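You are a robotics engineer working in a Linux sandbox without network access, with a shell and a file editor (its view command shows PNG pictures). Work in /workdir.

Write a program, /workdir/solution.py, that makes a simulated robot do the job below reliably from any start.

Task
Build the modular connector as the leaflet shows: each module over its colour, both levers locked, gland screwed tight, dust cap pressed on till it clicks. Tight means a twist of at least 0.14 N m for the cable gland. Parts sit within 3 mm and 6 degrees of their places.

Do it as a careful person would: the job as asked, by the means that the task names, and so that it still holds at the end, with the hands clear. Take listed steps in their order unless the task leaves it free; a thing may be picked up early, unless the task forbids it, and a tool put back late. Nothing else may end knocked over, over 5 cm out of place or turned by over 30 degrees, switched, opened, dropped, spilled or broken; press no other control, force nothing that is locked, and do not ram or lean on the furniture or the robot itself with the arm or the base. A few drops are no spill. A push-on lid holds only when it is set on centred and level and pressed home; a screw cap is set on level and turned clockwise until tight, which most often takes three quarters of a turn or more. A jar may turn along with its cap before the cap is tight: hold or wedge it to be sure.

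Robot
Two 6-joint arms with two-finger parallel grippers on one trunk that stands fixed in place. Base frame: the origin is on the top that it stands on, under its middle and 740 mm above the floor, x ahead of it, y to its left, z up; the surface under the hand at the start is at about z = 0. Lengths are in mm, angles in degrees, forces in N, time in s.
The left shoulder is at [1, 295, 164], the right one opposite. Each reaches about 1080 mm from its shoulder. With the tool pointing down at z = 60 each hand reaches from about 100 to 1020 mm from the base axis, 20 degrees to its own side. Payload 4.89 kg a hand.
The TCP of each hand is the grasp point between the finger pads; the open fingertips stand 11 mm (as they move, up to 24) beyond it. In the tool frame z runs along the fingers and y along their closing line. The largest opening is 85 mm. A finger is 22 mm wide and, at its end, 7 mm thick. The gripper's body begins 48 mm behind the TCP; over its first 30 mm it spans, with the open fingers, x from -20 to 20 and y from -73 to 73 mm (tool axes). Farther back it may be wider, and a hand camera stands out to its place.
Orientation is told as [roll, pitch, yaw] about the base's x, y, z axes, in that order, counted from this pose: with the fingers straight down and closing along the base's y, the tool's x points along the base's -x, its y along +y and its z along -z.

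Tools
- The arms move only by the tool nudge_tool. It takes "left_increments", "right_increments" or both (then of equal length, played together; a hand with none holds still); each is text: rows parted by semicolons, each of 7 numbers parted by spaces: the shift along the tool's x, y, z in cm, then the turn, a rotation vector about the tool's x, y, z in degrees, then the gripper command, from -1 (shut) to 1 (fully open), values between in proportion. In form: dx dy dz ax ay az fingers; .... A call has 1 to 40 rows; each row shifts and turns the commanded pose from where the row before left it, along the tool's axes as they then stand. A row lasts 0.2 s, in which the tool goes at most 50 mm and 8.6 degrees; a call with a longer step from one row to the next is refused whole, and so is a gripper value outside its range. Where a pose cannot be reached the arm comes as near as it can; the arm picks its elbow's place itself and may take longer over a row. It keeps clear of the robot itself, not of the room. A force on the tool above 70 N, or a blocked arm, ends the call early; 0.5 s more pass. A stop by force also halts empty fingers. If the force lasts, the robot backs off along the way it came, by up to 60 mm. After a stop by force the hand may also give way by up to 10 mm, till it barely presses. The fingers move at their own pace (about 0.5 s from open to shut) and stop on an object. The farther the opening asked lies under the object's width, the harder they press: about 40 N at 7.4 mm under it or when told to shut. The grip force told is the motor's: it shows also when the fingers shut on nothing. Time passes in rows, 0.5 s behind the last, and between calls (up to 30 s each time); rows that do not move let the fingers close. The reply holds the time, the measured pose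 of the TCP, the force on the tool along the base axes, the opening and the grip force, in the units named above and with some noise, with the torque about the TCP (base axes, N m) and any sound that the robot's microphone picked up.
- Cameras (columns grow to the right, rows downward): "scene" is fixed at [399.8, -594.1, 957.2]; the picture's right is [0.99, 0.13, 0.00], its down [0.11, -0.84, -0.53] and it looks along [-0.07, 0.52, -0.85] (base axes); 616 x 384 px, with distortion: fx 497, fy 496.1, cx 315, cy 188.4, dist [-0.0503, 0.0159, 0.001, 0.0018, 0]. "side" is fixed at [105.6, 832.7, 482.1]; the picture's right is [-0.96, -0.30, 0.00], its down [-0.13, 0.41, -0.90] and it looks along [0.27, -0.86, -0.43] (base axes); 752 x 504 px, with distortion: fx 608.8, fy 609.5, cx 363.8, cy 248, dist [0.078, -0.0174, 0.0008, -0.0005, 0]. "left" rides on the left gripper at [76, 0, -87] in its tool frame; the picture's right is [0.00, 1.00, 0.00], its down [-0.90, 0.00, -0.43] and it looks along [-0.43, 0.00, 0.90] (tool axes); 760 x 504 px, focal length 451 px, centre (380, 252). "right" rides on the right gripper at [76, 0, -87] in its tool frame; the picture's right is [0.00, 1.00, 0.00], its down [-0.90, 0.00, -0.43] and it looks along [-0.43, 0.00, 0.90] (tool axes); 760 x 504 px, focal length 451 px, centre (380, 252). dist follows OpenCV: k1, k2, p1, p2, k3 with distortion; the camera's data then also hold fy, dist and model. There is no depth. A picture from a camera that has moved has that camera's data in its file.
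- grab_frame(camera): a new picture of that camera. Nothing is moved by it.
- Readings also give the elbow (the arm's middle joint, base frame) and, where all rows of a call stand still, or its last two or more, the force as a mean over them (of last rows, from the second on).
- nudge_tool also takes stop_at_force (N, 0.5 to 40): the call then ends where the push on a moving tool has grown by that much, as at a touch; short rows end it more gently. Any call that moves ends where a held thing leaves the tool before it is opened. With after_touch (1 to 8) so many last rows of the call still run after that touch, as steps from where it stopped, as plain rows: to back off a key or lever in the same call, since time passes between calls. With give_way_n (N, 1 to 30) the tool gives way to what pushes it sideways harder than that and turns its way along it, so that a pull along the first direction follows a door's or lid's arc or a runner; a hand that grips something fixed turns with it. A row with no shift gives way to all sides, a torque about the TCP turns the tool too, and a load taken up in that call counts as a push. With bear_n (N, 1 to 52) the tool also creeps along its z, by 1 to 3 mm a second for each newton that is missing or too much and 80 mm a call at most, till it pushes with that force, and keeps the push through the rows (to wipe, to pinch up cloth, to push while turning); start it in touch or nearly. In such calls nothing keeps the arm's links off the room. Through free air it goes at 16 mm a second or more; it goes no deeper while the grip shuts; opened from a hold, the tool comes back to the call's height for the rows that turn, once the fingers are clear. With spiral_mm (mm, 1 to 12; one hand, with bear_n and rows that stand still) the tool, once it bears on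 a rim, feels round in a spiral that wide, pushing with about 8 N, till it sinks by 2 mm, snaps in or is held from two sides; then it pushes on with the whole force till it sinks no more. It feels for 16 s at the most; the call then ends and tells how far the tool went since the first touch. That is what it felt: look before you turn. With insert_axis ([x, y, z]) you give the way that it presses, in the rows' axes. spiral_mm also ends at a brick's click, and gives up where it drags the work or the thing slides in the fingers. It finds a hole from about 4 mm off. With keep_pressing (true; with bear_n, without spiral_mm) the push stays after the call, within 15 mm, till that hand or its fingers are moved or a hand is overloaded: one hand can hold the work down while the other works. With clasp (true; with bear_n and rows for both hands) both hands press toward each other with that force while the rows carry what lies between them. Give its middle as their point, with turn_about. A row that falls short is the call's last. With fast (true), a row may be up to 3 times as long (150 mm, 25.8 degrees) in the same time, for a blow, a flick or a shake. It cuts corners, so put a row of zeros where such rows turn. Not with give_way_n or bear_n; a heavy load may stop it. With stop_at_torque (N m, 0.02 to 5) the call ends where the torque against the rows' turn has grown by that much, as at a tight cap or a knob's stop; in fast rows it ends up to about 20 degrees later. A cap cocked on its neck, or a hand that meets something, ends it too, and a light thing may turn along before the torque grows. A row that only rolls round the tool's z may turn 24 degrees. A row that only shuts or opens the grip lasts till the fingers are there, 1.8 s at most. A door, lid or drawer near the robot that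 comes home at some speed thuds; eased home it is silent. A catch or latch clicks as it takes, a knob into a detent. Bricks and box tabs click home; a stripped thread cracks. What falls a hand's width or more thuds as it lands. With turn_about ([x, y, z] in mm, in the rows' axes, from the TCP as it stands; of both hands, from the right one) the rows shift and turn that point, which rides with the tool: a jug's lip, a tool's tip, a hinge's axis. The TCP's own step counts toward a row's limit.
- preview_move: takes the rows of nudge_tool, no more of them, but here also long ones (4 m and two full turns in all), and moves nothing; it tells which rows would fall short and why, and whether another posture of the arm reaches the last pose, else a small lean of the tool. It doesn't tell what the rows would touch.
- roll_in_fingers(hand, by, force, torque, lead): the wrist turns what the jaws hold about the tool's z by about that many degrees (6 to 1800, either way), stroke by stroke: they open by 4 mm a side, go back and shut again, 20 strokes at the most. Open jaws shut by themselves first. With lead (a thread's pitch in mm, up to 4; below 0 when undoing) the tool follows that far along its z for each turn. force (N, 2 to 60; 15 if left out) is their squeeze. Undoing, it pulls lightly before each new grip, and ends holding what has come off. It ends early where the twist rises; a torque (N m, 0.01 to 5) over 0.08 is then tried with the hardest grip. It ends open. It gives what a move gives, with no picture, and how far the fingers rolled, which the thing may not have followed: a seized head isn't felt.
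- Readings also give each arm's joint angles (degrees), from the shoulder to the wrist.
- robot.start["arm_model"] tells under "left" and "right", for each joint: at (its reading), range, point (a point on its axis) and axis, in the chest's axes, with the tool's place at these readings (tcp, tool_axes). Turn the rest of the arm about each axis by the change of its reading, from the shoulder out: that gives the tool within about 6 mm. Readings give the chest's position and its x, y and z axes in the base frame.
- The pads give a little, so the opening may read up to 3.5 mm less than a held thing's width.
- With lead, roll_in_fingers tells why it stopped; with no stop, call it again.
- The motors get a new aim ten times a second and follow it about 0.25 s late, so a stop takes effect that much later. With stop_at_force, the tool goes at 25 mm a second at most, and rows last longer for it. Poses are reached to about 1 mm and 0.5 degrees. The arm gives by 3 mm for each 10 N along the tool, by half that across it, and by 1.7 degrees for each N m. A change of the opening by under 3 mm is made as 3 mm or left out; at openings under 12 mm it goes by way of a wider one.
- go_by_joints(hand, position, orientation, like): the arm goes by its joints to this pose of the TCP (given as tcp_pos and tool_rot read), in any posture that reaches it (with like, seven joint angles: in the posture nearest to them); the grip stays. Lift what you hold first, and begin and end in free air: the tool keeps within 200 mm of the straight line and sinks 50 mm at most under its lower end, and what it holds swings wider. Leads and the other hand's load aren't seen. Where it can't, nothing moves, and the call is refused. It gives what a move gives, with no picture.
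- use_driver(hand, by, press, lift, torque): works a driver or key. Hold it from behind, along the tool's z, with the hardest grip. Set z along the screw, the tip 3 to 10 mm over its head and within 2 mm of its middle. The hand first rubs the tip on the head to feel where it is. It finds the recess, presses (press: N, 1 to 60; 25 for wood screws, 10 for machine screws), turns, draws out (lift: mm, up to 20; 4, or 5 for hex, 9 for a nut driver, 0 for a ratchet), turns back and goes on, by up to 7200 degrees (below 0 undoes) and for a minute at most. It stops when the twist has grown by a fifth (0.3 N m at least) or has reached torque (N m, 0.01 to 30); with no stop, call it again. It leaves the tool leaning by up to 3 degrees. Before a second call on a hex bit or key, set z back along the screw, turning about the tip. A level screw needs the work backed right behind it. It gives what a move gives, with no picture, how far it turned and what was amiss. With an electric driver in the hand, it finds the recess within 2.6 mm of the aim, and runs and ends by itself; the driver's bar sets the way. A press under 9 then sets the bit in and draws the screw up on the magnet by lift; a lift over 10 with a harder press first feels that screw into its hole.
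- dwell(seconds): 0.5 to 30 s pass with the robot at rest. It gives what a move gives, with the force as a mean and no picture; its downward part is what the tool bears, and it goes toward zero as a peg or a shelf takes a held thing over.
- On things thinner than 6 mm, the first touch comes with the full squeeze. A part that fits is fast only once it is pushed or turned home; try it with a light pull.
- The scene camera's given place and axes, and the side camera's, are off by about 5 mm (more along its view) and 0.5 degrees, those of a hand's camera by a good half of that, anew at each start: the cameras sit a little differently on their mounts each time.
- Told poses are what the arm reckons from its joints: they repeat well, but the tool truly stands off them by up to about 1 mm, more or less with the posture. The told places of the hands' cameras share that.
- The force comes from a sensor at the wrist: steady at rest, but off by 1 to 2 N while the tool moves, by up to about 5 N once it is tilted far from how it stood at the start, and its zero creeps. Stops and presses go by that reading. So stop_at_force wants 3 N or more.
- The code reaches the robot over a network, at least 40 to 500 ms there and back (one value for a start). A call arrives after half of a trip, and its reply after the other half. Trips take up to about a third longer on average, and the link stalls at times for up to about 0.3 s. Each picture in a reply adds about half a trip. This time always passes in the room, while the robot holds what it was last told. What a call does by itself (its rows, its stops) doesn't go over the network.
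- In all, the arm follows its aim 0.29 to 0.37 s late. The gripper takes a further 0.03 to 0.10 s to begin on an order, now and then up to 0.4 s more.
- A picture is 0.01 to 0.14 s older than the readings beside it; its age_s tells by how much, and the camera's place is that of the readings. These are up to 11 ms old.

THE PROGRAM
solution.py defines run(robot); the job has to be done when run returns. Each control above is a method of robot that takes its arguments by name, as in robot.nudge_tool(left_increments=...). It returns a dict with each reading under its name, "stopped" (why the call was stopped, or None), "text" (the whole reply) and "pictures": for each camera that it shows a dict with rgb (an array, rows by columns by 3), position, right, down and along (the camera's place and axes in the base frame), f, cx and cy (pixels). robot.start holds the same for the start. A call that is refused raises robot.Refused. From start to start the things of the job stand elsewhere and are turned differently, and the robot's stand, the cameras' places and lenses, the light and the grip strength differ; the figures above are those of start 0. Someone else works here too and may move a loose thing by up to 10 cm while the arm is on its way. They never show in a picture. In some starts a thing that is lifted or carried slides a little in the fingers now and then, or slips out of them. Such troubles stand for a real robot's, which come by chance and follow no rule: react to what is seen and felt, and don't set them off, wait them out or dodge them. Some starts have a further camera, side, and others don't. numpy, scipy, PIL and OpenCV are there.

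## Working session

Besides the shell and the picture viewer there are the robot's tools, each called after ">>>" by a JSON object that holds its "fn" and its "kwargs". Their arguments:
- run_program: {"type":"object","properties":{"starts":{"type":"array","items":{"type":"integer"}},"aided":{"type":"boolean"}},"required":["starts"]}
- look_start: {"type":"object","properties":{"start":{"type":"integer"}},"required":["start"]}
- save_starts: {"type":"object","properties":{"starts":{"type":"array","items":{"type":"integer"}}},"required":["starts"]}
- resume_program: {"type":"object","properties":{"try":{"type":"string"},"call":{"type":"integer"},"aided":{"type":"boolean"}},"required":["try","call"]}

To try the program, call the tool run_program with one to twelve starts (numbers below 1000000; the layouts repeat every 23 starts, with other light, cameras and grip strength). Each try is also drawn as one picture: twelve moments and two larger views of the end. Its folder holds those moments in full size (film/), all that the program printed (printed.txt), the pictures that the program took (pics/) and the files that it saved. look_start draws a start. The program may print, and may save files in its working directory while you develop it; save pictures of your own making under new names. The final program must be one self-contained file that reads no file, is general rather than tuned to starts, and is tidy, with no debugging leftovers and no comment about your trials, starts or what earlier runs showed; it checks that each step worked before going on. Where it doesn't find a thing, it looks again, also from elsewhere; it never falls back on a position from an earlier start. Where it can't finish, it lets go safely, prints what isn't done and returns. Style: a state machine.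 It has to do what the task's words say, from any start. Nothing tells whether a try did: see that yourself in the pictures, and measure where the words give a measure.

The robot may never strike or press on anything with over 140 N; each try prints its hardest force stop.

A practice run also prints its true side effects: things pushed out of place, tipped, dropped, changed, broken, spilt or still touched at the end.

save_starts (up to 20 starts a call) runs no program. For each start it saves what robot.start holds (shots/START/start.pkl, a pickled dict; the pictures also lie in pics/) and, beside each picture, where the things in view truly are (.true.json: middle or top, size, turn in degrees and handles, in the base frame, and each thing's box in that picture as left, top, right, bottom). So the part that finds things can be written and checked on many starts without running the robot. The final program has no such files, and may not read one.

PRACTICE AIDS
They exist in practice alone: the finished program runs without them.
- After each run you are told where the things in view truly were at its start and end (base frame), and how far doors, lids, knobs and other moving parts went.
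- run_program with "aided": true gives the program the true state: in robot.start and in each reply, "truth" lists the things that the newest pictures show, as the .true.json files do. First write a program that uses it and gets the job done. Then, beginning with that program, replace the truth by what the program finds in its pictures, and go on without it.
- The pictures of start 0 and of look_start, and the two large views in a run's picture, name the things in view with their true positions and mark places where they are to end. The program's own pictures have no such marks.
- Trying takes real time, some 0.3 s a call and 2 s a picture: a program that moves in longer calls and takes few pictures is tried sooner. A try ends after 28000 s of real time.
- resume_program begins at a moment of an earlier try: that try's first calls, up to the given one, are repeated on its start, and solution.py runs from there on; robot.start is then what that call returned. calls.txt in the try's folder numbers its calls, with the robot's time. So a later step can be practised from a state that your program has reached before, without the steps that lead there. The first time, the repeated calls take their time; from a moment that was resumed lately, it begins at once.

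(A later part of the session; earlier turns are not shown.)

```bash
cd /workdir; ls; ls src dev tmp bak; wc -l src/*; cat mk.sh
```

```text
bak
dev
mk.sh
pics
runs
shots
solution.py
src
start0
tmp
bak:
src_039
src_045
src_048

dev:
e1.py
e10.py
e11.py
e12.py
e13.py
e14.py
e15.py
e2.py
e3.py
e4.py
e5.py
e6.py
e7.py
e8.py
e9.py
gather1.py
hook.py
lib0.py
lib1.py
vis0.py
vis1.py
vis2.py
x1.py
x2.py
x3.py
x4.py
x5.py
x6.py
x7.py

src:
a_geometry.py
b_vision.py
c_parts.py
d_hand.py
e_job.py

tmp:
a.png
b.png
b_old.py
ba1.py
ba2.py
ba3.py
c1.py
chk.py
cr.py
cr2.py
crop.py
dist.py
e.py
ed.py
ev.py
ev2.py
ev_00.png
ev_01.png
ev_02.png
ev_03.png
ev_04.png
ev_05.png
ev_06.png
ev_07.png
ev_08.png
ev_09.png
ev_10.png
ev_11.png
ev_12.png
gba.py
lay.py
lg.py
m.png
m1.png
m2.png
mkset.py
mont.py
o0
o1
off.py
p1.py
p2.py
p3.py
p4.py
p5.py
rc.py
rc2.py
rec.py
res.py
set.pkl
side.py
sl.py
sm.py
sv.py
t1.py
t10.py
t11.py
t2.py
t3.py
t4.py
t5.py
t6.py
t7.py
t8.py
t9.py
tab.py
views.py
x.py
   70 src/a_geometry.py
  351 src/b_vision.py
  252 src/c_parts.py
  208 src/d_hand.py
  786 src/e_job.py
 1667 total
cat src/[a-e]_*.py > solution.py; [ "$1" = final ] || cat dev/hook.py >> solution.py; python3 -m pyflakes solution.py 2>/dev/null; python3 -c "import solution" && wc -l solution.py
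```

```bash
cd /workdir; cat src/a_*.py
```

```text
"""Builds the modular connector with two arms, guided by the hand cameras.

Lengths are in mm, angles in degrees, forces in N. A pose is a 4 x 4 matrix in the base frame.
A part's own frame lies in the middle of its foot, with z up.
"""
from copy import copy
from dataclasses import dataclass
from enum import Enum, auto
from itertools import islice, product

import cv2
import numpy as np
from scipy.ndimage import gaussian_filter1d
from scipy.optimize import least_squares, linear_sum_assignment
from scipy.spatial.transform import Rotation

# ---------------------------------------------------------------- geometry

inv = np.linalg.inv
norm = np.linalg.norm
DOWN = np.diag([-1.0, 1.0, -1.0, 1.0])
SHOULDER = (60, 420)  # where the left arm stands on the bench; the right one is its mirror image
SHOULDER_HEIGHT = 164


def pose(x=0.0, y=0.0, z=0.0, rx=0.0, ry=0.0, rz=0.0):
    """A shift, and turns about the fixed x, y and z axes in that order."""
    matrix = np.eye(4)
    matrix[:3, :3] = Rotation.from_euler("xyz", [rx, ry, rz], degrees=True).as_matrix()
    matrix[:3, 3] = x, y, z
    return matrix


def carry(matrix, points):
    return np.asarray(points) @ matrix[:3, :3].T + matrix[:3, 3]


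def wrap(angle, period=360.0):
    return (angle + period / 2) % period - period / 2


def yaw_of(matrix):
    return np.degrees(np.arctan2(-matrix[0, 1], matrix[1, 1]))


def rotvec(matrix):
    return Rotation.from_matrix(matrix[:3, :3]).as_rotvec(degrees=True)


def at_height(matrix, z):
    return pose(z=z - matrix[2, 3]) @ matrix


def tool(x, y, z, yaw=0.0, lean=0.0):
    """Fingers down; a positive lean takes the wrist to the camera's side."""
    return pose(x, y, z, rz=yaw) @ DOWN @ pose(ry=-lean)


def fingertip(opening):
    """How far the fingertips stand beyond the TCP."""
    return float(np.interp(opening, [11, 17, 30, 43, 64, 85], [23.8, 24, 23.2, 21.7, 17.6, 10.4]))


def with_yaw(matrix, yaw):
    return pose(*matrix[:3, 3], rz=yaw)


def around(matrix, radius):
    x, y = matrix[:2, 3]
    return x - radius, x + radius, y - radius, y + radius
```

```bash
cd /workdir; cat src/b_*.py
```

```text
def box(length, width, bottom, top, x=0.0, y=0.0):
    """A box, as the matrix that maps the cube from -1 to 1 onto it."""
    return pose(x, y, (bottom + top) / 2) @ np.diag([length / 2, width / 2, (top - bottom) / 2, 1])


def grown(boxes, margin):
    boxes = boxes.copy()
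    boxes[:, :3, :3] *= 1 + margin / norm(boxes[:, :3, :3], axis=1, keepdims=True)
    return boxes


def collide(these, those):
    """Whether one of these boxes cuts one of those: then no direction keeps the two apart."""
    one, other = np.broadcast_arrays(these[:, None, :3], those[None, :, :3])
    spans = np.concatenate([one[..., :3], other[..., :3]], -1)
    first, second = np.triu_indices(6, 1)
    directions = np.cross(spans[..., first], spans[..., second], axis=-2).swapaxes(-1, -2)
    apart = abs(directions @ (one - other)[..., 3:])[..., 0] > abs(directions @ spans).sum(-1) + 1e-6
    return not apart.any(-1).all()


def gripper_boxes(opening):
    """Pads, links and body in the tool's frame."""
    tip, pad = fingertip(opening), opening / 2
    boxes = [box(44, 150, -90, -46)]
    for side in (-1, 1):
        boxes += [box(23, 8, tip - 39, tip + 0.5, y=side * (pad + 4)),
                  box(23, 15, tip - 39, tip - 19, y=side * (pad + 7.5)),
                  box(39, 32, -50, tip - 35, y=side * (pad + 18))]
    return np.array(boxes)


def hidden(points, boxes):
    """Which points lie behind one of the boxes, as seen from the origin."""
    into = inv(boxes)
    eye = into[:, None, :3, 3]
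    ray = points @ into[:, :3, :3].transpose(0, 2, 1) + 1e-9
    near, far = (-1 - eye) / ray, (1 - eye) / ray
    enter, leave = np.minimum(near, far).max(2), np.maximum(near, far).min(2)
    return ((enter < leave) & (leave > 0) & (enter < 1 - 2 / norm(points, axis=1))).any(0)


# ---------------------------------------------------------------- seeing

CAMERA = pose(76, 0, -87, -25.52, 0, 90)
CUBE = np.array(list(product((-1, 1), repeat=3)), float)
NOTHING = np.zeros((0, 4, 4))
LEVEL = (10, 10, 0, 0, 0, 10)
GRID = 1.5

# How the colour changes outward across an edge.
ANY = np.zeros(3)
REDDER = np.array([1.0, 0, 0])
GREENER = np.array([0, 1.0, 0])
BRIGHTER = np.ones(3) / 3 ** 0.5
LESS_RED = np.array([-1, 1, 0]) / 2 ** 0.5

# An edge is a row: point, outward direction, colour change, the side it is seen from (0: any) and its group.
POINT, OUTWARD, CHANGE, SIDE, GROUP = slice(0, 3), slice(3, 6), slice(6, 9), 9, 10


def outline(length, width, z, change, x=0.0, corner=3.0, spacing=4.0, side=0):
    rows = []
    for sign in (-1, 1):
        for along in np.linspace(corner - length / 2, length / 2 - corner, round(length / spacing)):
            rows.append([x + along, sign * width / 2, z, 0, sign, 0, *change, side, 0])
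        for across in np.linspace(corner - width / 2, width / 2 - corner, round(width / spacing)):
            rows.append([x + sign * length / 2, across, z, sign, 0, 0, *change, side, 0])
    return np.array(rows)


def circle(diameter, z, change, x=0.0, y=0.0, count=16, side=0):
    angles = np.arange(count) * 2 * np.pi / count
    return np.array([[x + diameter / 2 * c, y + diameter / 2 * s, z, c, s, 0, *change, side, 0]
                     for c, s in zip(np.cos(angles), np.sin(angles))])


def moved(edges, matrix):
    edges = edges.copy()
    edges[:, POINT], edges[:, OUTWARD] = carry(matrix, edges[:, POINT]), edges[:, OUTWARD] @ matrix[:3, :3].T
    return edges


def grouped(*groups):
    """The edges of one group may all lie a little farther in or out, as blur and glare make them."""
    return np.vstack([np.c_[np.vstack(group)[:, :GROUP], np.full(len(np.vstack(group)), number)]
                      for number, group in enumerate(groups)])


def swollen(edges, swells):
    return edges[:, POINT] + swells[edges[:, GROUP].astype(int), None] * edges[:, OUTWARD]


def joined(*edge_sets):
    return grouped(*([edges[edges[:, GROUP] == group]] for edges in edge_sets for group in np.unique(edges[:, GROUP])))


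@dataclass(eq=False)
class Shape:
    """What a thing looks like from above."""
    edges: np.ndarray
    solids: np.ndarray
    face: np.ndarray = None
    colour: tuple = None
    round: bool = False
    swell: float = 0.3
    rough: float = 1.0         # pixels by which its edges may lie off the model's
    gloss: float = 0.5         # how much its brightness varies
    ways: tuple = (0,)         # the turns at which it looks much alike and has to be told apart
    beside: np.ndarray = None  # points on the bench round it


@dataclass
class Sighting:
    """A fitted pose, the share of edges in view, the share of those that were found, and the doubt in mm."""
    pose: np.ndarray
    seen: float
    found: float
    doubt: float


class View:
    """A picture from a hand's camera."""

    def __init__(self, picture, hand):
        image = picture["rgb"].astype(np.float32)
        colours = image[::4, ::4].reshape(-1, 3)
        green = colours[(colours[:, 1] > colours[:, 0] + 20) & (colours[:, 1] > colours[:, 2])]
        mat = np.median(green, axis=0) if len(green) > 1000 else np.float32([25, 110, 80])
        self.image, self.mat = image * (110 / mat[1]), mat * (110 / mat[1])
        self.focal, self.centre = picture["f"], np.array([picture["cx"], picture["cy"]]) - 0.5
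        self.hand, self.tool = hand, hand.pose
        self.blockers = inv(hand.mount) @ gripper_boxes(hand.width)[1:]

    @property
    def camera(self):
        return self.tool @ self.hand.mount

    def without(self, boxes):
        """The same view, in which these boxes (base frame) hide what lies behind them."""
        view = copy(self)
        view.blockers = np.concatenate([self.blockers, inv(self.camera) @ boxes])
        return view

    def pixels(self, points):
        return points[..., :2] / np.maximum(points[..., 2:], 1) * self.focal + self.centre

    def within(self, pixels, margin=3):
        return ((pixels > margin) & (pixels < np.array(self.image.shape[1::-1]) - 1 - margin)).all(-1)

    def sample(self, pixels, image=None):
        return cv2.remap(self.image if image is None else image, pixels.astype(np.float32), None,
                         cv2.INTER_CUBIC, borderMode=cv2.BORDER_REPLICATE)

    def shows(self, points, solids=NOTHING):
        return self.within(self.pixels(points)) & ~hidden(points, np.concatenate([self.blockers, solids]))

    def colours(self, points, solids=NOTHING):
        """The colours at those of the points that are in view."""
        points = carry(inv(self.camera), points)
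        return self.sample(self.pixels(points)[None])[0][self.shows(points, inv(self.camera) @ solids)]

    def top_view(self, grid):
        """The picture as it falls on a grid of points, and where the fingers leave it clear."""
        clear = np.ones(self.image.shape[:2], np.float32)
        for blocker in self.blockers:
            cv2.fillConvexPoly(clear, cv2.convexHull(self.pixels(carry(blocker, CUBE)).astype(np.int32)), 0)
        pixels = self.pixels(carry(inv(self.camera), grid))
        clear = self.within(pixels) & (self.sample(pixels, cv2.erode(clear, np.ones((7, 7)))) > 0.5)
        return self.sample(pixels, cv2.GaussianBlur(self.image, None, 0.8)).clip(0), clear

    def match(self, shape, placing, swells, reach):
        """Looks across each edge in view for the nearest clear change of colour."""
        edges = moved(shape.edges, placing)
        edges[:, POINT] = swollen(edges, swells)
        facing = -(edges[:, POINT] * edges[:, OUTWARD]).sum(1)
        expected = facing * edges[:, SIDE] >= 0
        shown = expected & self.shows(edges[:, POINT], placing @ shape.solids)
        if not shown.any():
            return None
        points, outward, change = (edges[shown][:, columns] for columns in (POINT, OUTWARD, CHANGE))
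        pixels = self.pixels(points)
        along = self.pixels(points + np.cross(outward, placing[:3, 2])) - pixels
        along /= norm(along, axis=1)[:, None]
        across = along[:, ::-1] * [1, -1]
        across *= np.sign(((self.pixels(points + outward) - pixels) * across).sum(1))[:, None]

        steps = np.arange(-reach - 2, reach + 2.1, 0.5)
        lines = pixels[:, None] + steps[:, None] * across[:, None]
        profile = np.mean([self.sample(lines + aside * along[:, None]) for aside in (-1, 0, 1)], axis=0)
        slope = 2 * gaussian_filter1d(profile, 1.2, axis=1, order=1)
        slope = np.where(change.any(1)[:, None], (slope * change[:, None]).sum(2), norm(slope, axis=2))
        before, middle, after = slope[:, :-2], slope[:, 1:-1], slope[:, 2:]
        peaks = (middle >= before) & (middle > after) & (middle > 2.5) & (abs(steps[1:-1]) <= reach)
        merit = np.sqrt(middle * peaks + 0.0) * np.exp(-0.8 * (steps[1:-1] / reach) ** 2)
        best = np.arange(len(merit)), merit.argmax(1)
        bend = np.minimum(before[best] - 2 * middle[best] + after[best], -1e-6)
        offset = steps[1:-1][best[1]] + 0.25 * (before[best] - after[best]) / bend
        found = peaks[best]
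        return dict(edges=shape.edges[shown][found], pixels=(pixels + offset[:, None] * across)[found],
                    across=across[found], shown=shape.edges[shown], expected=expected.sum())


def by_direction(edges):
    """How many edges face each of the four sides."""
    return np.bincount(np.round(np.arctan2(edges[:, 4], edges[:, 3]) / (np.pi / 2)).astype(int) % 4, minlength=4)


def fit(views, shape, placing, slack, reaches=(6, 4, 2.5, 2), start=0.0):
    """The numbers for which the shape, put before each camera by placing(numbers, view), meets the edges seen.

    Slack is how far each number may plausibly lie from zero. Also returns how good the fit is.
    """
    count, groups = len(slack), int(shape.edges[:, GROUP].max()) + 1
    prior = np.diag((np.r_[slack, np.full(groups, shape.swell)] + 1e-4) ** -2)
    numbers = np.r_[start + np.zeros(count), np.zeros(groups)]
    for reach in np.maximum(reaches, 2 * shape.rough):
        matches = [(view, view.match(shape, placing(numbers[:count], view), numbers[count:], reach)) for view in views]
        matches = [(view, match) for view, match in matches if match and len(match["edges"])]
        if not matches:
            return numbers[:count], 0.0, 0.0, np.inf

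        def misses(trial):
            return np.concatenate([((view.pixels(carry(placing(trial[:count], view), swollen(match["edges"], trial[count:])))
                                     - match["pixels"]) * match["across"]).sum(1) for view, match in matches])

        miss, step = misses(numbers), np.zeros(len(numbers))
        slopes = np.transpose([misses(numbers + 0.01 * unit) - miss for unit in np.eye(len(numbers))]) * 100
        for tolerance in np.linspace(reach, reach / 4, 8):
            weights = 1 / (1 + ((miss + slopes @ step) / tolerance) ** 2)
            normal = slopes.T * weights @ slopes + prior
            step = -np.linalg.solve(normal, slopes.T * weights @ miss + prior @ numbers)
        numbers = numbers + step
    shown, edges = (np.vstack([match[key] for _, match in matches]) for key in ("shown", "edges"))
    found, looked_for = by_direction(edges[abs(miss + slopes @ step) < shape.rough]), by_direction(shown)
    share = (found.sum() / len(shown) + ((found + 0.5) / (looked_for + 0.5)).min()) / 2
    seen = len(shown) / sum(match["expected"] for _, match in matches)
    return numbers[:count], seen, share, float(np.sqrt(np.diag(inv(normal))[:2].max()))


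def sight(views, shape, guess, slack=LEVEL, reaches=(6, 4, 2.5, 2)):
    """Fits a thing near the guess; slack is its freedom along and about its own axes."""
    numbers, *quality = fit(views, shape, lambda numbers, view: inv(view.camera) @ guess @ pose(*numbers), slack, reaches)
    return Sighting(guess @ pose(*numbers), *quality)


def calibrate(mount, places, shape, guess):
    """The camera's true place on the hand. Places tells, for several views of one thing, where each by itself puts it."""
    slack = np.array([10, 10, 10, 4, 4, 5, 0.3, 0.3, 0.3])

    def placing(numbers, view):
        return inv(view.tool @ mount @ pose(*numbers[3:])) @ guess @ pose(*numbers[:2], rz=numbers[2])

    def disagreement(numbers):
        ends = [carry(view.camera @ placing(numbers, view) - place, shape.face[[0, -1]])[:, :2] for view, place in places.items()]
        return np.r_[np.ravel(ends), numbers / slack * [1, 1, 1, 1, 1, 10, 1, 1, 1]]

    rough = least_squares(disagreement, np.zeros(9), loss="cauchy", f_scale=2).x
    numbers, *quality = fit(list(places), shape, placing, slack, (10, 6, 4, 2.5, 2), rough)
    return mount @ pose(*numbers[3:]), Sighting(guess @ pose(*numbers[:2], rz=numbers[2]), *quality)


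def likeness(colours, colour, gloss=0.5):
    """From 0 to 1; glare may wash a colour out and shade may darken it."""
    colours, colour = np.asarray(colours) + 20.0, np.asarray(colour) + 20.0
    tint, own = colours / colours.sum(-1, keepdims=True) - 1 / 3, colour / colour.sum() - 1 / 3
    strength = np.clip(tint @ own / (own @ own + 1e-6), 0.55, 1.35)
    off_tint = norm(tint - strength[..., None] * own, axis=-1) / 0.055
    off_light = np.log(colours.sum(-1) / colour.sum()) / gloss
    return np.exp(-(off_tint ** 2 + off_light ** 2) / 2)


def is_bench(colours):
    return colours[..., 0] < 0.8 * colours[..., 1]


def candidates(views, shape, area, foot, heading):
    """Poses in the area (x from, x to, y from, y to) where edge directions and colour are most like the shape's."""
    height = shape.face[0, 2]
    xs, ys = np.arange(*area[:2], GRID), np.arange(*area[2:], GRID)
    grid = np.stack(np.meshgrid(xs, ys, [foot + height], indexing="ij"), -1)[:, :, 0]
    maps, cover = 0, 0
    for view in views:
        image, clear = view.top_view(grid)
        by_x, by_y = np.gradient(np.log(image + 20), axis=(0, 1))
        energy = (by_x ** 2 + by_y ** 2).sum(2) + 0.01
        layers = ((by_x ** 2 - by_y ** 2).sum(2) / energy, 2 * (by_x * by_y).sum(2) / energy,
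                  likeness(image, shape.colour, shape.gloss), is_bench(image))
        maps, cover = maps + np.array(layers) * clear, cover + clear
    maps = [cv2.GaussianBlur(layer, None, 0.7) for layer in np.float32(maps / np.maximum(cover, 1))]

    edges = shape.edges[abs(shape.edges[:, 2] - height) < 5]
    radius = int(norm((edges if shape.beside is None else shape.beside)[:, :2], axis=1).max() / GRID) + 2

    def correlate(layer, points, weights):
        kernel = np.zeros((2 * radius + 1,) * 2, np.float32)
        np.add.at(kernel, tuple(np.round(points[:, :2] / GRID).astype(int).T + radius), weights / len(points))
        return cv2.filter2D(layer, -1, kernel, borderType=cv2.BORDER_CONSTANT)

    best, best_yaw = np.zeros(grid.shape[:2]), np.zeros(grid.shape[:2])
    for yaw in [heading] if shape.round else heading + np.arange(-90, 90, 150 / radius):
        turned = moved(edges, pose(rz=yaw))
        nx, ny = turned[:, OUTWARD][:, :2].T
        lines = correlate(maps[0], turned, nx ** 2 - ny ** 2) + correlate(maps[1], turned, 2 * nx * ny)
        score = lines * (correlate(maps[2], carry(pose(rz=yaw), shape.face), 1) + 0.05)
        if shape.beside is not None:
            score *= correlate(maps[3], carry(pose(rz=yaw), shape.beside), 1) ** 2
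        best_yaw[score > best] = yaw
        best = np.maximum(best, score)
    best[norm(abs(grid[..., :2]) - SHOULDER, axis=2) < 95] = 0
    poses = []
    for _ in range(5):
        row, column = np.unravel_index(best.argmax(), best.shape)
        poses.append(pose(xs[row], ys[column], foot, rz=best_yaw[row, column]))
        best[max(row - 4, 0):row + 5, max(column - 4, 0):column + 5] = -1
    return poses


def stands_free(view, shape, place, face):
    """From 0 to 1: how much of what lies round a thing is green bench, and how little of it looks like the thing's face."""
    colours = view.colours(carry(place, shape.beside), place @ grown(shape.solids, 2))
    alike = (likeness(colours, shape.colour, shape.gloss) > 0.4) & (norm(colours - face, axis=1) < norm(colours - view.mat, axis=1))
    return min(1, 0.4 + is_bench(colours).mean()) * (1 - alike.mean()) if len(colours) else 0.0


def recognise(views, shape, guess):
    """Fits the shape near the guess; the merit, from 0 to 1, is how well edges and colour agree."""
    merits, poses = [], []
    for view in views:
        if view.shows(carry(inv(view.camera) @ guess, shape.face)).mean() > 0.5:
            sighting = sight([view], shape, guess, LEVEL if view.hand.calibrated else (10, 10, 5, 0, 0, 10))
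            colours = view.colours(carry(sighting.pose, shape.face))
            if len(colours) and sighting.seen > 0.6:
                merit = sighting.found * np.median(likeness(colours, shape.colour, shape.gloss)) ** 0.5 * min(1, sighting.seen + 0.2)
                if shape.beside is not None:
                    merit *= stands_free(view, shape, sighting.pose, np.median(colours, axis=0))
                merits.append(merit)
                poses.append(at_height(sighting.pose, guess[2, 3]))
    return ((max(merits) + np.mean(merits)) / 2, poses[np.argmax(merits)]) if merits else (0.0, guess)


def find(views, shape, area, foot, heading):
    """The places in the area that may show the shape, best first, each with its merit.

    Of the two ways round in which a thing looks alike, each is the one nearer to the heading.
    """
    finds = [recognise(views, shape, guess @ pose(rz=way))
             for guess in candidates(views, shape, area, foot, heading) for way in shape.ways]
    return sorted(finds, key=lambda item: -item[0])
```

```bash
cd /workdir; cat src/c_*.py src/d_*.py
```

```text
# ---------------------------------------------------------------- the parts

PITCH = 17.4
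SLOTS = [(number - 2.5) * PITCH for number in range(6)]
GUIDE = 59.3


def spots(xs, ys, z):
    return np.array(list(product(xs, ys, [z])), float)


def module_shape(columns, rows, bore, colour):
    """A module with its grid of contacts."""
    xs = (np.arange(columns) - (columns - 1) / 2) * 14.4 / columns
    ys = (np.arange(rows) - (rows - 1) / 2) * 35.2 / rows
    contacts = [circle(bore, 35.3, BRIGHTER, x, y, max(4, 24 // (columns * rows) // 2 * 2)) for x, y in product(xs, ys)]
    face = [spot for spot in spots(np.linspace(-6.5, 6.5, 5), np.linspace(-17, 17, 13), 35)
            if min(np.hypot(spot[0] - x, spot[1] - y) for x, y in product(xs, ys)) > bore * 0.8 + 1]
    return Shape(grouped([outline(16.3, 38.1, 34.7, ANY, corner=2, spacing=2.5)], contacts),
                 np.array([box(16, 38, 0, 34.5)]), np.array(face), colour, beside=outline(28, 50, 0, ANY)[:, POINT])


MODULES = {
    "black": module_shape(1, 2, 5.9, (35, 35, 33)),
    "orange": module_shape(1, 3, 4.5, (220, 116, 24)),
    "blue": module_shape(1, 2, 4.7, (27, 97, 179)),
    "white": module_shape(3, 6, 2.0, (205, 205, 197)),
    "yellow": module_shape(2, 4, 3.3, (219, 177, 19)),
    "green": module_shape(1, 1, 7.1, (32, 158, 60)),
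}

RIM = Shape(outline(141, 50, 33.85, -REDDER, corner=6, spacing=3), np.array([box(140, 49, 0, 33.5)]))
BASE = Shape(grouped([RIM.edges], [outline(133, 42, 33, REDDER, corner=4)]),
             RIM.solids, spots(np.linspace(-60, 60, 13), (-23, 23), 34), (137, 140, 140))

FRAME = Shape(grouped([outline(130, 38.95, 26, -REDDER)],
                      [outline(15.9, 35.45, 26, REDDER, x, corner=2.5, spacing=5) for x in SLOTS],
                      [circle(8.05, 26, REDDER, x) for x in (-GUIDE, GUIDE)]),
              np.array([box(129, 38, 0, 25.5)]), spots((-62, -56, 56, 62), (-15, -9, 9, 15), 26), (135, 136, 138))

HOLDER = Shape(grouped([outline(70.1, 26.1, 22.6, ANY, corner=4)], [outline(103.9, 31.8, 4.7, -REDDER, corner=4)]),
               np.array([box(69, 25, 0, 22), box(103, 31, 0, 4)]), spots((-31, -8, 0, 8, 31), (-9, 0, 9), 22.3), (219, 211, 191))

BUSH = Shape(grouped([circle(5.4, 37.25, REDDER, count=20)], [circle(10.1, 37.25, ANY, count=20)]),
             np.array([box(10, 10, 0, 36.5)]), circle(8, 37, ANY)[:, POINT], (183, 145, 58), round=True)

GASKET = Shape(grouped([outline(140.9, 49.9, 5.6, GREENER, corner=5, side=-1), outline(140.9, 49.9, 0.9, GREENER, corner=5, side=1)],
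                       [outline(133.5, 42.4, 5.6, -GREENER, side=1), outline(133.5, 42.4, 0.9, -GREENER, side=-1)]),
               np.array([box(139, 2, 1.5, 5, y=y) for y in (-23, 23)] + [box(2, 48, 1.5, 5, x) for x in (-68.5, 68.5)]),
               spots(np.linspace(-60, 60, 13), (-23, 23), 4), (19, 18, 18))

HOOD = Shape(grouped([outline(141.3, 50.2, 54, -REDDER, corner=6)], [outline(132.3, 41.1, 58, ANY, corner=4, spacing=8)],
                     [circle(25.55, 57.6, REDDER, count=24)]),
             np.array([box(140, 49, 0, 53)]), spots((-60, -45, -30, 30, 45, 60), (-14, 0, 14), 57.7), (111, 114, 113))

GLAND = Shape(circle(13.8, 47, BRIGHTER, count=32),
              np.array([box(24, 24, 0, 34.5), box(15, 15, 34, 46)]), spots((-3, 0, 3), (-3, 0, 3), 47), (16, 15, 14),
              round=True, swell=1, beside=circle(50, 0, ANY)[:, POINT])

CAP = Shape(grouped([circle(23.8, 14, LESS_RED, count=40, side=-1), circle(23.6, 0.3, LESS_RED, count=40, side=1)]),
            np.array([box(16, 16, 0, 14)]), spots((-6, 0, 6), (-6, 0, 6), 14.5), (208, 32, 38), round=True)

PIN = Shape(circle(10.9, 26, -BRIGHTER, count=24), np.array([box(10, 10, 0, 25.5), box(5, 5, 25, 45)]),
            circle(7.5, 26, ANY)[:, POINT], (190, 190, 190), round=True)

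FOOTPRINT = np.array([box(200, 64, 0, 34)])  # of the base with its levers open
GASKET_REST = np.array([box(164, 24, -8, 0)])
STEEL = (130, 130, 125)
IN_HOLDER = {PIN: pose(-20, 0, 6), BUSH: pose(20, 0, 6)}

ROLLER = 57.0
LEVER_OPEN, LEVER_LOCKED = -6.0, 46.0


def roller(end, angle):
    """The middle of a lever's roller on the base."""
    return end * (45 + 50 * np.cos(np.radians(angle))), 0, 18 + 50 * np.sin(np.radians(angle))


@dataclass
class Grip:
    """Where the tool takes hold, the width between the jaws there, and their opening as they come down."""
    tool: np.ndarray
    width: float
    opening: float


def grips(width, opening, tips, turns, leans=(0,), x=0.0, y=0.0):
    """Tips is the height of the fingers' lowest point."""
    return [Grip(tool(x, y, tips + 11 * abs(np.sin(np.radians(lean))), turn, lean) @ pose(z=-fingertip(width)), width, opening)
            for lean, turn in product(leans, turns)]


@dataclass(eq=False)
class Posture:
    """A way in which a part may rest, told in a level frame under its middle."""
    shape: Shape
    grips: list
    own: np.ndarray          # the part's own frame
    foot: float = 0.0        # height of what it rests on
    then: object = None      # the posture in which it is set down next, if not upright
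    turns: tuple = (0,)      # the turns of that frame that serve as well
    steady: bool = False     # whether it stays just as it is set down
    headroom: float = 75.0   # the height that it needs to be turned over


def lying_shape(steps, colour, change=ANY, **looks):
    """A thing that lies along x; its outline is made of steps of (from, to, width, height)."""
    edges = np.vstack([outline(end - start, width, z, change, (start + end) / 2, corner=1.2, spacing=2) for start, end, width, z in steps])
    for start, end, width, _ in steps:
        x, y, _ = (edges[:, POINT] + edges[:, OUTWARD]).T
        edges = edges[(x < start) | (x > end) | (abs(y) > width / 2)]
    solids = np.array([box(end - start - 1, width - 1, 0, z - 0.5, (start + end) / 2) for start, end, width, z in steps])
    face = np.vstack([spots(np.linspace(start + 2, end - 2, 4), (-width / 5, 0, width / 5), z) for start, end, width, z in steps])
    return Shape(edges, solids, face, colour, beside=(edges[:, POINT] + 5 * edges[:, OUTWARD]) * [1, 1, 0], **looks)


def fallen(shape, own, width, tips, x, leans=(30, 22, 38), **more):
    """A hand that leans toward +x can take a fallen part and set it down a quarter turn farther, with that end up.

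    The other grips, across it or by its ends, serve to take it to where there is room for that.
    """
    length = np.ptp(shape.edges[:, 0])
    return Posture(shape, grips(width, width + 13, tips, [180], leans, x) + grips(width, width + 13, tips, (180, 0), (0, -20, -45), x)
                   + grips(length, length + 13, tips, (90, -90), (0, -20, -45)), own, **more)


def tipped(length, middle, tilt=90):
    """The own frame of a part whose top is tilted toward +x."""
    return pose(z=middle, ry=tilt) @ pose(z=-length / 2)


def fallen_module(colour):
    """On its broad side; or upside down or on its narrow side, which look alike and take the same turn."""
    flat = fallen(lying_shape([(-17.5, 2.8, 34.6, 14.7), (2.8, 17.5, 38.1, 16.3)], colour, ways=(0, 90, 180, 270)), tipped(35, 8, 88), 38.1, 1, 5)
    on_edge = lying_shape([(-7.4, 7.4, 34.8, 35.5)], colour)
    return [flat, fallen(on_edge, tipped(35, 17.7, 180), 34.8, 16, 4.5, then=flat, turns=(0, 180))]


def fallen_cap():
    on_rim = fallen(lying_shape([(-7, 7, 24, 14)], CAP.colour, LESS_RED, swell=1, rough=3), tipped(14, 12), 24, 2.5, 4)
    hollow = Shape(joined(CAP.edges, circle(18.5, 14, REDDER, count=40)), CAP.solids, circle(21, 14, ANY)[:, POINT], CAP.colour, round=True)
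    return [on_rim, fallen(hollow, tipped(14, 7, 180), 24, 1, 0, then=on_rim, turns=tuple(range(0, 360, 60)))]


def metal_shape(steps, colour=STEEL, **looks):
    """Bright metal mirrors the bench with its flanks, so it looks slimmer than it is."""
    return lying_shape(steps, colour, LESS_RED, gloss=2, ways=(0, 180), **looks)


def on_bench(shape, top, colour):
    """A pin or bush that has come to stand on its stem."""
    standing = Shape(circle(10.5, top, LESS_RED, count=24), shape.solids, circle(7.5, top, ANY)[:, POINT], colour,
                     round=True, gloss=2, rough=1.5, beside=circle(22, 0, ANY)[:, POINT])
    return Posture(standing, grips(10.9, 28, 17.5, range(0, 360, 45), (0, -20)), pose())


def tumbled(shape, width, tips, own, leans=(35, 25, 45), x=-5.0, **more):
    """A long part: it is righted by way of standing on one end, and is only ever gripped across."""
    choice = grips(width, width + 16, tips, [180], leans, x) + grips(width, width + 16, tips, (180, 0), (0, -20), x)
    return Posture(shape, choice, own, headroom=145, **more)


def on_end(length, width, height, colour, **more):
    shape = lying_shape([(-height / 2, height / 2, width - 1, length)], colour, LESS_RED, gloss=1, rough=2.5, ways=(0, 90, 180, 270))
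    shape.beside[:, :2] *= 2
    grip_x = height / 2 - 22
    choice = grips(width, width + 18, length / 2 - 12, [180], (60, 52, 68), grip_x) + grips(width, width + 18, length - 25, (180, 0))
    return Posture(shape, choice, tipped(height, length / 2), steady=True, headroom=145, **more)


def on_side(height, middle):
    """The own frame of a part whose top points to +y."""
    return pose(z=middle, rx=90, rz=180) @ pose(z=-height / 2)


def tumbled_frame():
    standing = on_end(131, 40.6, 26, FRAME.colour, turns=(0, 180))
    flank = lying_shape([(-65, 65, 24.5, 40.6)], FRAME.colour, LESS_RED, gloss=1, rough=1.5)
    return [tumbled(flank, 26, 14, on_side(26, 20.3), then=standing, turns=(0, 180)), standing]


def tumbled_hood():
    """On its side, where the pegs tell its rim from its top; upside down; or on one end."""
    standing = on_end(141, 50, 58, HOOD.colour)
    flank = lying_shape([(-70.5, 70.5, 57, 51)], HOOD.colour, LESS_RED, rough=2, ways=(0, 180))
    flank.edges = joined(flank.edges[::2], *(circle(5, 58, ANY, x, -18, 24) for x in (-45, 45)))
    hollow = Shape(grouped([outline(141, 50, 57.8, -REDDER, corner=6)], [outline(133, 42, 57.5, BRIGHTER, corner=4)]),
                   HOOD.solids, BASE.face + (0, 0, 24), HOOD.colour, beside=outline(160, 70, 0, ANY)[:, POINT])
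    return [tumbled(flank, 58, 25, on_side(58, 27), then=standing),
            tumbled(hollow, 50, 30, tipped(58, 29, 180), then=standing, turns=(0, 180)), standing]


FALLEN_PIN = fallen(metal_shape([(-22.5, -5.5, 5.9, 7), (-5.5, 5.3, 8.5, 8), (5.3, 22.5, 4, 7)]),
                    tipped(45, 5.5), 10.9, 0, -3, (20, 15, 25))
FALLEN_BUSH = fallen(metal_shape([(-18.5, -1.5, 6.8, 7), (-1.5, 18.5, 10.2, 7)], BUSH.colour),
                     tipped(37, 5.5), 10.9, 0, 4, (20, 15, 25))
FALLEN_GLAND = fallen(metal_shape([(-23, -15, 19.5, 24), (-15, 15, 16.5, 29), (15, 23, 12, 21)], swell=0.5, rough=2.5),
                      tipped(46, 15, 93), 30, 2, 1)
FALLEN_GASKET = Posture(GASKET, [grip for y in (-23.1, 23.1) for grip in grips(3.7, 18, 0.5, (180, 0), (0, -20, 20), y=y)], pose())


class Part:
    """A thing to be fitted: where it goes on the base, how it is gripped for that, and how else it may rest."""

    def __init__(self, name, shape, seat, hover, entry, fitting, spare=(), falls=(), arms=("right",), foot=0.0, squeeze=0.0):
        self.name, self.shape, self.seat, self.fitting, self.arms = name, shape, seat, fitting, arms
        self.hover = hover      # height over its seat from which it goes straight down
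        self.entry = entry      # height over its seat at which it would stick if it were off
        self.squeeze = squeeze  # the opening asked to hold it
        self.upright = Posture(shape, [*fitting, *spare], pose(), foot)
        self.askew = copy(self.upright)               # where it was expected, yet unlike its shape from near by
        self.postures = [self.upright, *falls]
        self.posture, self.pose = self.upright, None  # as it was last seen
        self.rest = None                              # where it waits, if it cannot wait on the bare bench
        self.long = shape in (FRAME, GASKET, HOOD)

    @property
    def next_postures(self):
        """How it may be set down: a step nearer to upright if that can be done, else as it is."""
        return [self.upright] if self.posture is self.upright else [self.posture.then or self.upright, self.posture]


FIRST_MODULE = 3


def leaflet_parts():
    """The parts in the leaflet's order; the modules' own order and seats are told by the label on the base."""
    two_ways, any_way, leans = (180, 0), (-90, -45, 0, -135, 45, 180, 90, 135), (-20, 20, 35)

    def plain(name, shape, seat, hover, entry, *grip, **more):
        return Part(name, shape, seat, hover, entry, grips(*grip), grips(*grip, leans), **more)

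    def module(colour):
        spare = grips(16.3, 30, 21.5, (90, -90), (0, *leans)) + grips(38.1, 52, 21.5, two_ways, leans, x=4)
        return Part(f"{colour} module", MODULES[colour], None, 40, 19, grips(38.1, 52, 21.5, (0, 180), x=4),
                    spare, fallen_module(MODULES[colour].colour), ("left",))

    return [
        plain("module frame", FRAME, pose(z=24), 24, 10, 40.6, 56, 13, two_ways, falls=tumbled_frame()),
        Part("guide pin", PIN, pose(-GUIDE, 0, 33), 32, 17, grips(10.9, 28, 17.5, two_ways),
             falls=[FALLEN_PIN, on_bench(PIN, 26, STEEL)], foot=6),
        Part("guide bush", BUSH, pose(GUIDE, 0, 33), 32, 17, grips(10.9, 28, 17.5, two_ways),
             falls=[FALLEN_BUSH, on_bench(BUSH, 37, BUSH.colour)], foot=6),
        *map(module, MODULES),
        Part("gasket", GASKET, pose(z=34), 54, 36, grips(50, 62, -5, two_ways), falls=[FALLEN_GASKET], foot=8, squeeze=37),
        plain("hood", HOOD, pose(z=40), 50, 10, 50, 68, 30, two_ways, falls=tumbled_hood()),
        plain("cable gland", GLAND, pose(z=94), 18, 4, 28.2, 50, 18, any_way, falls=[FALLEN_GLAND], arms=("right", "left")),
        plain("dust cap", CAP, pose(z=128), 20, 8, 24, 45, 2.5, any_way, falls=fallen_cap(), arms=("right", "left")),
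    ]


# ---------------------------------------------------------------- the arms

GIVE = 0.35           # mm by which the arm yields to each newton
WRIST = (0, 0, -242)  # in the tool's frame


class Setback(Exception):
    """A step did not work out and has to be taken up anew."""


class Hand:
    """One arm with its gripper and camera. Moves are planned from the measured pose."""

    def __init__(self, robot, readings, name):
        self.robot, self.readings, self.name = robot, readings, name
        self.side = 1 if name == "left" else -1
        self.opening = 85.0
        self.mount = CAMERA
        self.calibrated = self.parked = self.holding = False
        self.heard = ""
        self.random = np.random.default_rng(0)

    def read(self, key):
        return np.array(self.readings[f"{self.name}_{key}"], float)

    @property
    def pose(self):
        return pose(*self.read("tcp_pos"), *self.read("tool_rot")) @ DOWN

    @property
    def width(self):
        return float(self.read("gripper_width"))

    @property
    def fingers(self):
        return np.clip((self.opening - 42.7) / 42.5, -1, 1)

    @property
    def twist(self):
        return float(self.read("wrist_torque")[2])

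    @property
    def down(self):
        """Straight down, in the tool's axes."""
        return (-self.pose[2, :3]).tolist()

    def look(self):
        return View(self.robot.grab_frame(camera=self.name)["pictures"][self.name], self)

    def cramped(self, x, y, room=285):
        """Whether the place lies too near to the arm's own shoulder."""
        return np.hypot(x - SHOULDER[0], self.side * y - SHOULDER[1]) < room

    def swing(self, target):
        """The heading of the arm's plane when the tool is at the target."""
        x, y, _ = carry(target, WRIST)
        ahead, across = x - SHOULDER[0], SHOULDER[1] - self.side * y
        return -self.side * np.degrees(np.arctan2(across, ahead) - np.arcsin(min(1, 133 / np.hypot(ahead, across))))

    def wrist_yaw(self, target):
        """The tool's yaw, unwrapped to the turn that the last joint allows there, and that joint's angle."""
        swing = self.swing(target)
        joint = wrap(yaw_of(target) - swing)
        return joint + swing, joint

    def joints(self, target):
        """Where the two wrist joints and the end of the forearm are."""
        across = pose(rz=self.swing(target))[:3, 1]
        inward = np.cross(across, target[:3, 2])
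        return carry(target, WRIST) + np.cumsum([[0, 0, 0], 100 * inward / norm(inward), 127 * self.side * across], axis=0)

    def at_ease(self, *targets):
        """Whether the arm gets to these poses neither stretched out nor cramped."""
        shoulder = SHOULDER[0], self.side * SHOULDER[1], SHOULDER_HEIGHT
        return all(norm(forearm - shoulder) < 790 and not self.cramped(*wrist[:2], 265) for wrist, _, forearm in map(self.joints, targets))

    def boxes(self, target, opening):
        """The room that gripper, camera, wrist joints and the end of the forearm take up."""
        on_tool = [*gripper_boxes(opening), box(80, 80, -200, -95), box(75, 50, -115, -70, x=60), box(32, 56, -128, -86, x=-53)]
        on_arm = [pose(*joint) @ box(size, size, -size / 2, 50) for joint, size in zip(self.joints(target), (100, 100, 180))]
        return np.concatenate([target @ on_tool, on_arm])

    def rows(self, way, step, turn, start=None):
        here = self.pose if start is None else start
        rows = []
        for goal in way:
            spin = self.wrist_yaw(goal)[0] - self.wrist_yaw(here)[0]
            rest = rotvec(inv(pose(rz=spin) @ here) @ goal)
            shift = goal[:3, 3] - here[:3, 3]
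            count = int(np.ceil(max(norm(shift) / step, (abs(spin) + norm(rest)) / turn, 1)))
            first = here
            for share in np.arange(1, count + 1) / count:
                there = pose(rz=share * spin) @ first
                there[:3, :3] = there[:3, :3] @ Rotation.from_rotvec(share * rest, degrees=True).as_matrix()
                there[:3, 3] = first[:3, 3] + share * shift
                change = inv(here) @ there
                rows.append([*change[:3, 3] / 10, *rotvec(change), self.fingers])
                here = there
        return rows

    def as_text(self, rows):
        return {f"{self.name}_increments": ";".join(" ".join(f"{v:.4f}" for v in row) for row in rows)}

    def send(self, rows, **options):
        """Plays rows and returns the last reply; 'short' in it says that the arm could not follow."""
        for first in range(0, len(rows), 40):
            reply = self.robot.nudge_tool(**self.as_text(rows[first:first + 40]), **options)
            self.readings.update(reply)
            self.heard += str(reply.get("heard", ""))
            if self.holding and "left the tool" in (reply["stopped"] or ""):
                self.holding = False
                raise Setback("it slipped out of the fingers")
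            reply["short"] = any("out of reach" in key for key in reply)
            if reply["stopped"] or reply["short"]:
                break
        return reply

    def go(self, *way, step=45, turn=8.4, start=None, **options):
        return self.send(self.rows(way, step, turn, start), **options)

    def reaches(self, *way):
        rows = self.rows(way, 120, 40)
        return len(rows) <= 40 and "every row is in reach" in self.robot.preview_move(**self.as_text(rows))["text"]

    def grip(self, opening):
        self.opening = opening
        return self.go(self.pose, self.pose)

    def route(self, goal, height, *then):
        """A way up, across at that height and down to the goal, from which the arm also reaches the further poses."""
        here = self.pose
        up, over = (at_height(end, max(height, end[2, 3])) for end in (here, goal))
        halfway = (self.wrist_yaw(here)[0] + self.wrist_yaw(goal)[0]) / 2
        hub = tool(350, (here[1, 3] + goal[1, 3]) / 3, height + 30, halfway)
        drawn_in = pose(rz=self.swing(here)) @ pose(-80, 0, 80) @ pose(rz=-self.swing(here)) @ here
        for way in ([up, over], [up, hub, over], [at_height(here, max(here[2, 3], 130)), hub, over], [drawn_in, hub, over]):
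            if self.reaches(*way, goal, *then):
                return [*way, goal]
        return None

    def travel(self, goal, height):
        way = self.route(goal, height)
        if way is None:
            raise Setback(f"the {self.name} arm finds no way")
        reply = self.go(*way)
        if reply["stopped"] or norm(self.pose[:3, 3] - goal[:3, 3]) > 15:
            raise Setback(f"the {self.name} arm was stopped on its way")

    def settle(self, goal, points, within=0.25):
        """Comes at the goal from changing sides till the given points of the tool stand right over their places."""
        command, misses = self.pose, []
        aim = goal
        for attempt in range(12):
            x, y = self.random.uniform(2, 3.5, 2) * self.random.choice([-1, 1], 2)
            rx, ry = self.random.normal(0, 0.5, 2)
            rz = self.random.uniform(1, 2) * self.random.choice([-1, 1])
            reply = self.go(aim @ pose(x, y, -3, rx, ry, rz), aim, start=command)
            if reply["stopped"] or reply["short"]:
                raise Setback(f"the {self.name} arm cannot settle")
            if norm((carry(self.pose, points) - carry(goal, points))[:, :2], axis=1).max() < within + 0.025 * attempt:
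                break
            command = aim
            miss = inv(aim) @ self.pose
            misses.append([*miss[:3, 3], *rotvec(miss)])
            aim = goal @ inv(pose(*np.sum(misses, axis=0) / (len(misses) + 0.5)))

    def lower(self, depth, force=5, step=3):
        """Straight down till that depth or a touch."""
        return self.go(pose(z=-depth) @ self.pose, step=step, stop_at_force=force)

    def grip_from_above(self, place, opening):
        self.settle(pose(z=36) @ place, carry(inv(place), [place[:3, 3] - (0, 0, 36)]), within=0.5)
        self.lower(self.pose[2, 3] - place[2, 3], force=8, step=6)
        if norm((self.pose - place)[:3, 3]) > 4:
            raise Setback("the fingers met something on their way down")
        self.grip(opening)

    def lift(self, height, step=25):
        return self.go(pose(z=height) @ self.pose, step=step)

    def press(self, force, rows=3, turn=0.0, **options):
        """Bears along the fingers with that force, and turns clockwise by so much in each row."""
        return self.send([[0, 0, 0, 0, 0, turn, self.fingers]] * rows + [[0] * 6 + [self.fingers]] * 3, bear_n=force, **options)

    def ease(self):
        """Takes the spring out of an arm that presses down."""
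        self.lift(max(self.read("ft_force")[2], 0) * GIVE)

    def let_go(self, opening):
        self.holding = False
        self.grip(opening)
        self.go(self.pose @ pose(z=-45), step=15)

    def stand_by(self, height):
        """To the arm's own side of the bench."""
        waiting = tool(350, self.side * 230, 260, -self.side * 20)
        if self.parked:
            self.go(tool(400, self.side * 200, 520, -self.side * 10), waiting)
        else:
            self.travel(waiting, height)
        self.parked = False

    def park(self):
        """High and drawn in, which frees the whole bench for the other arm."""
        self.go(tool(400, self.side * 200, 520, -self.side * 10), tool(227, self.side * 106, 620, -self.side * 40))
        self.parked = True
```

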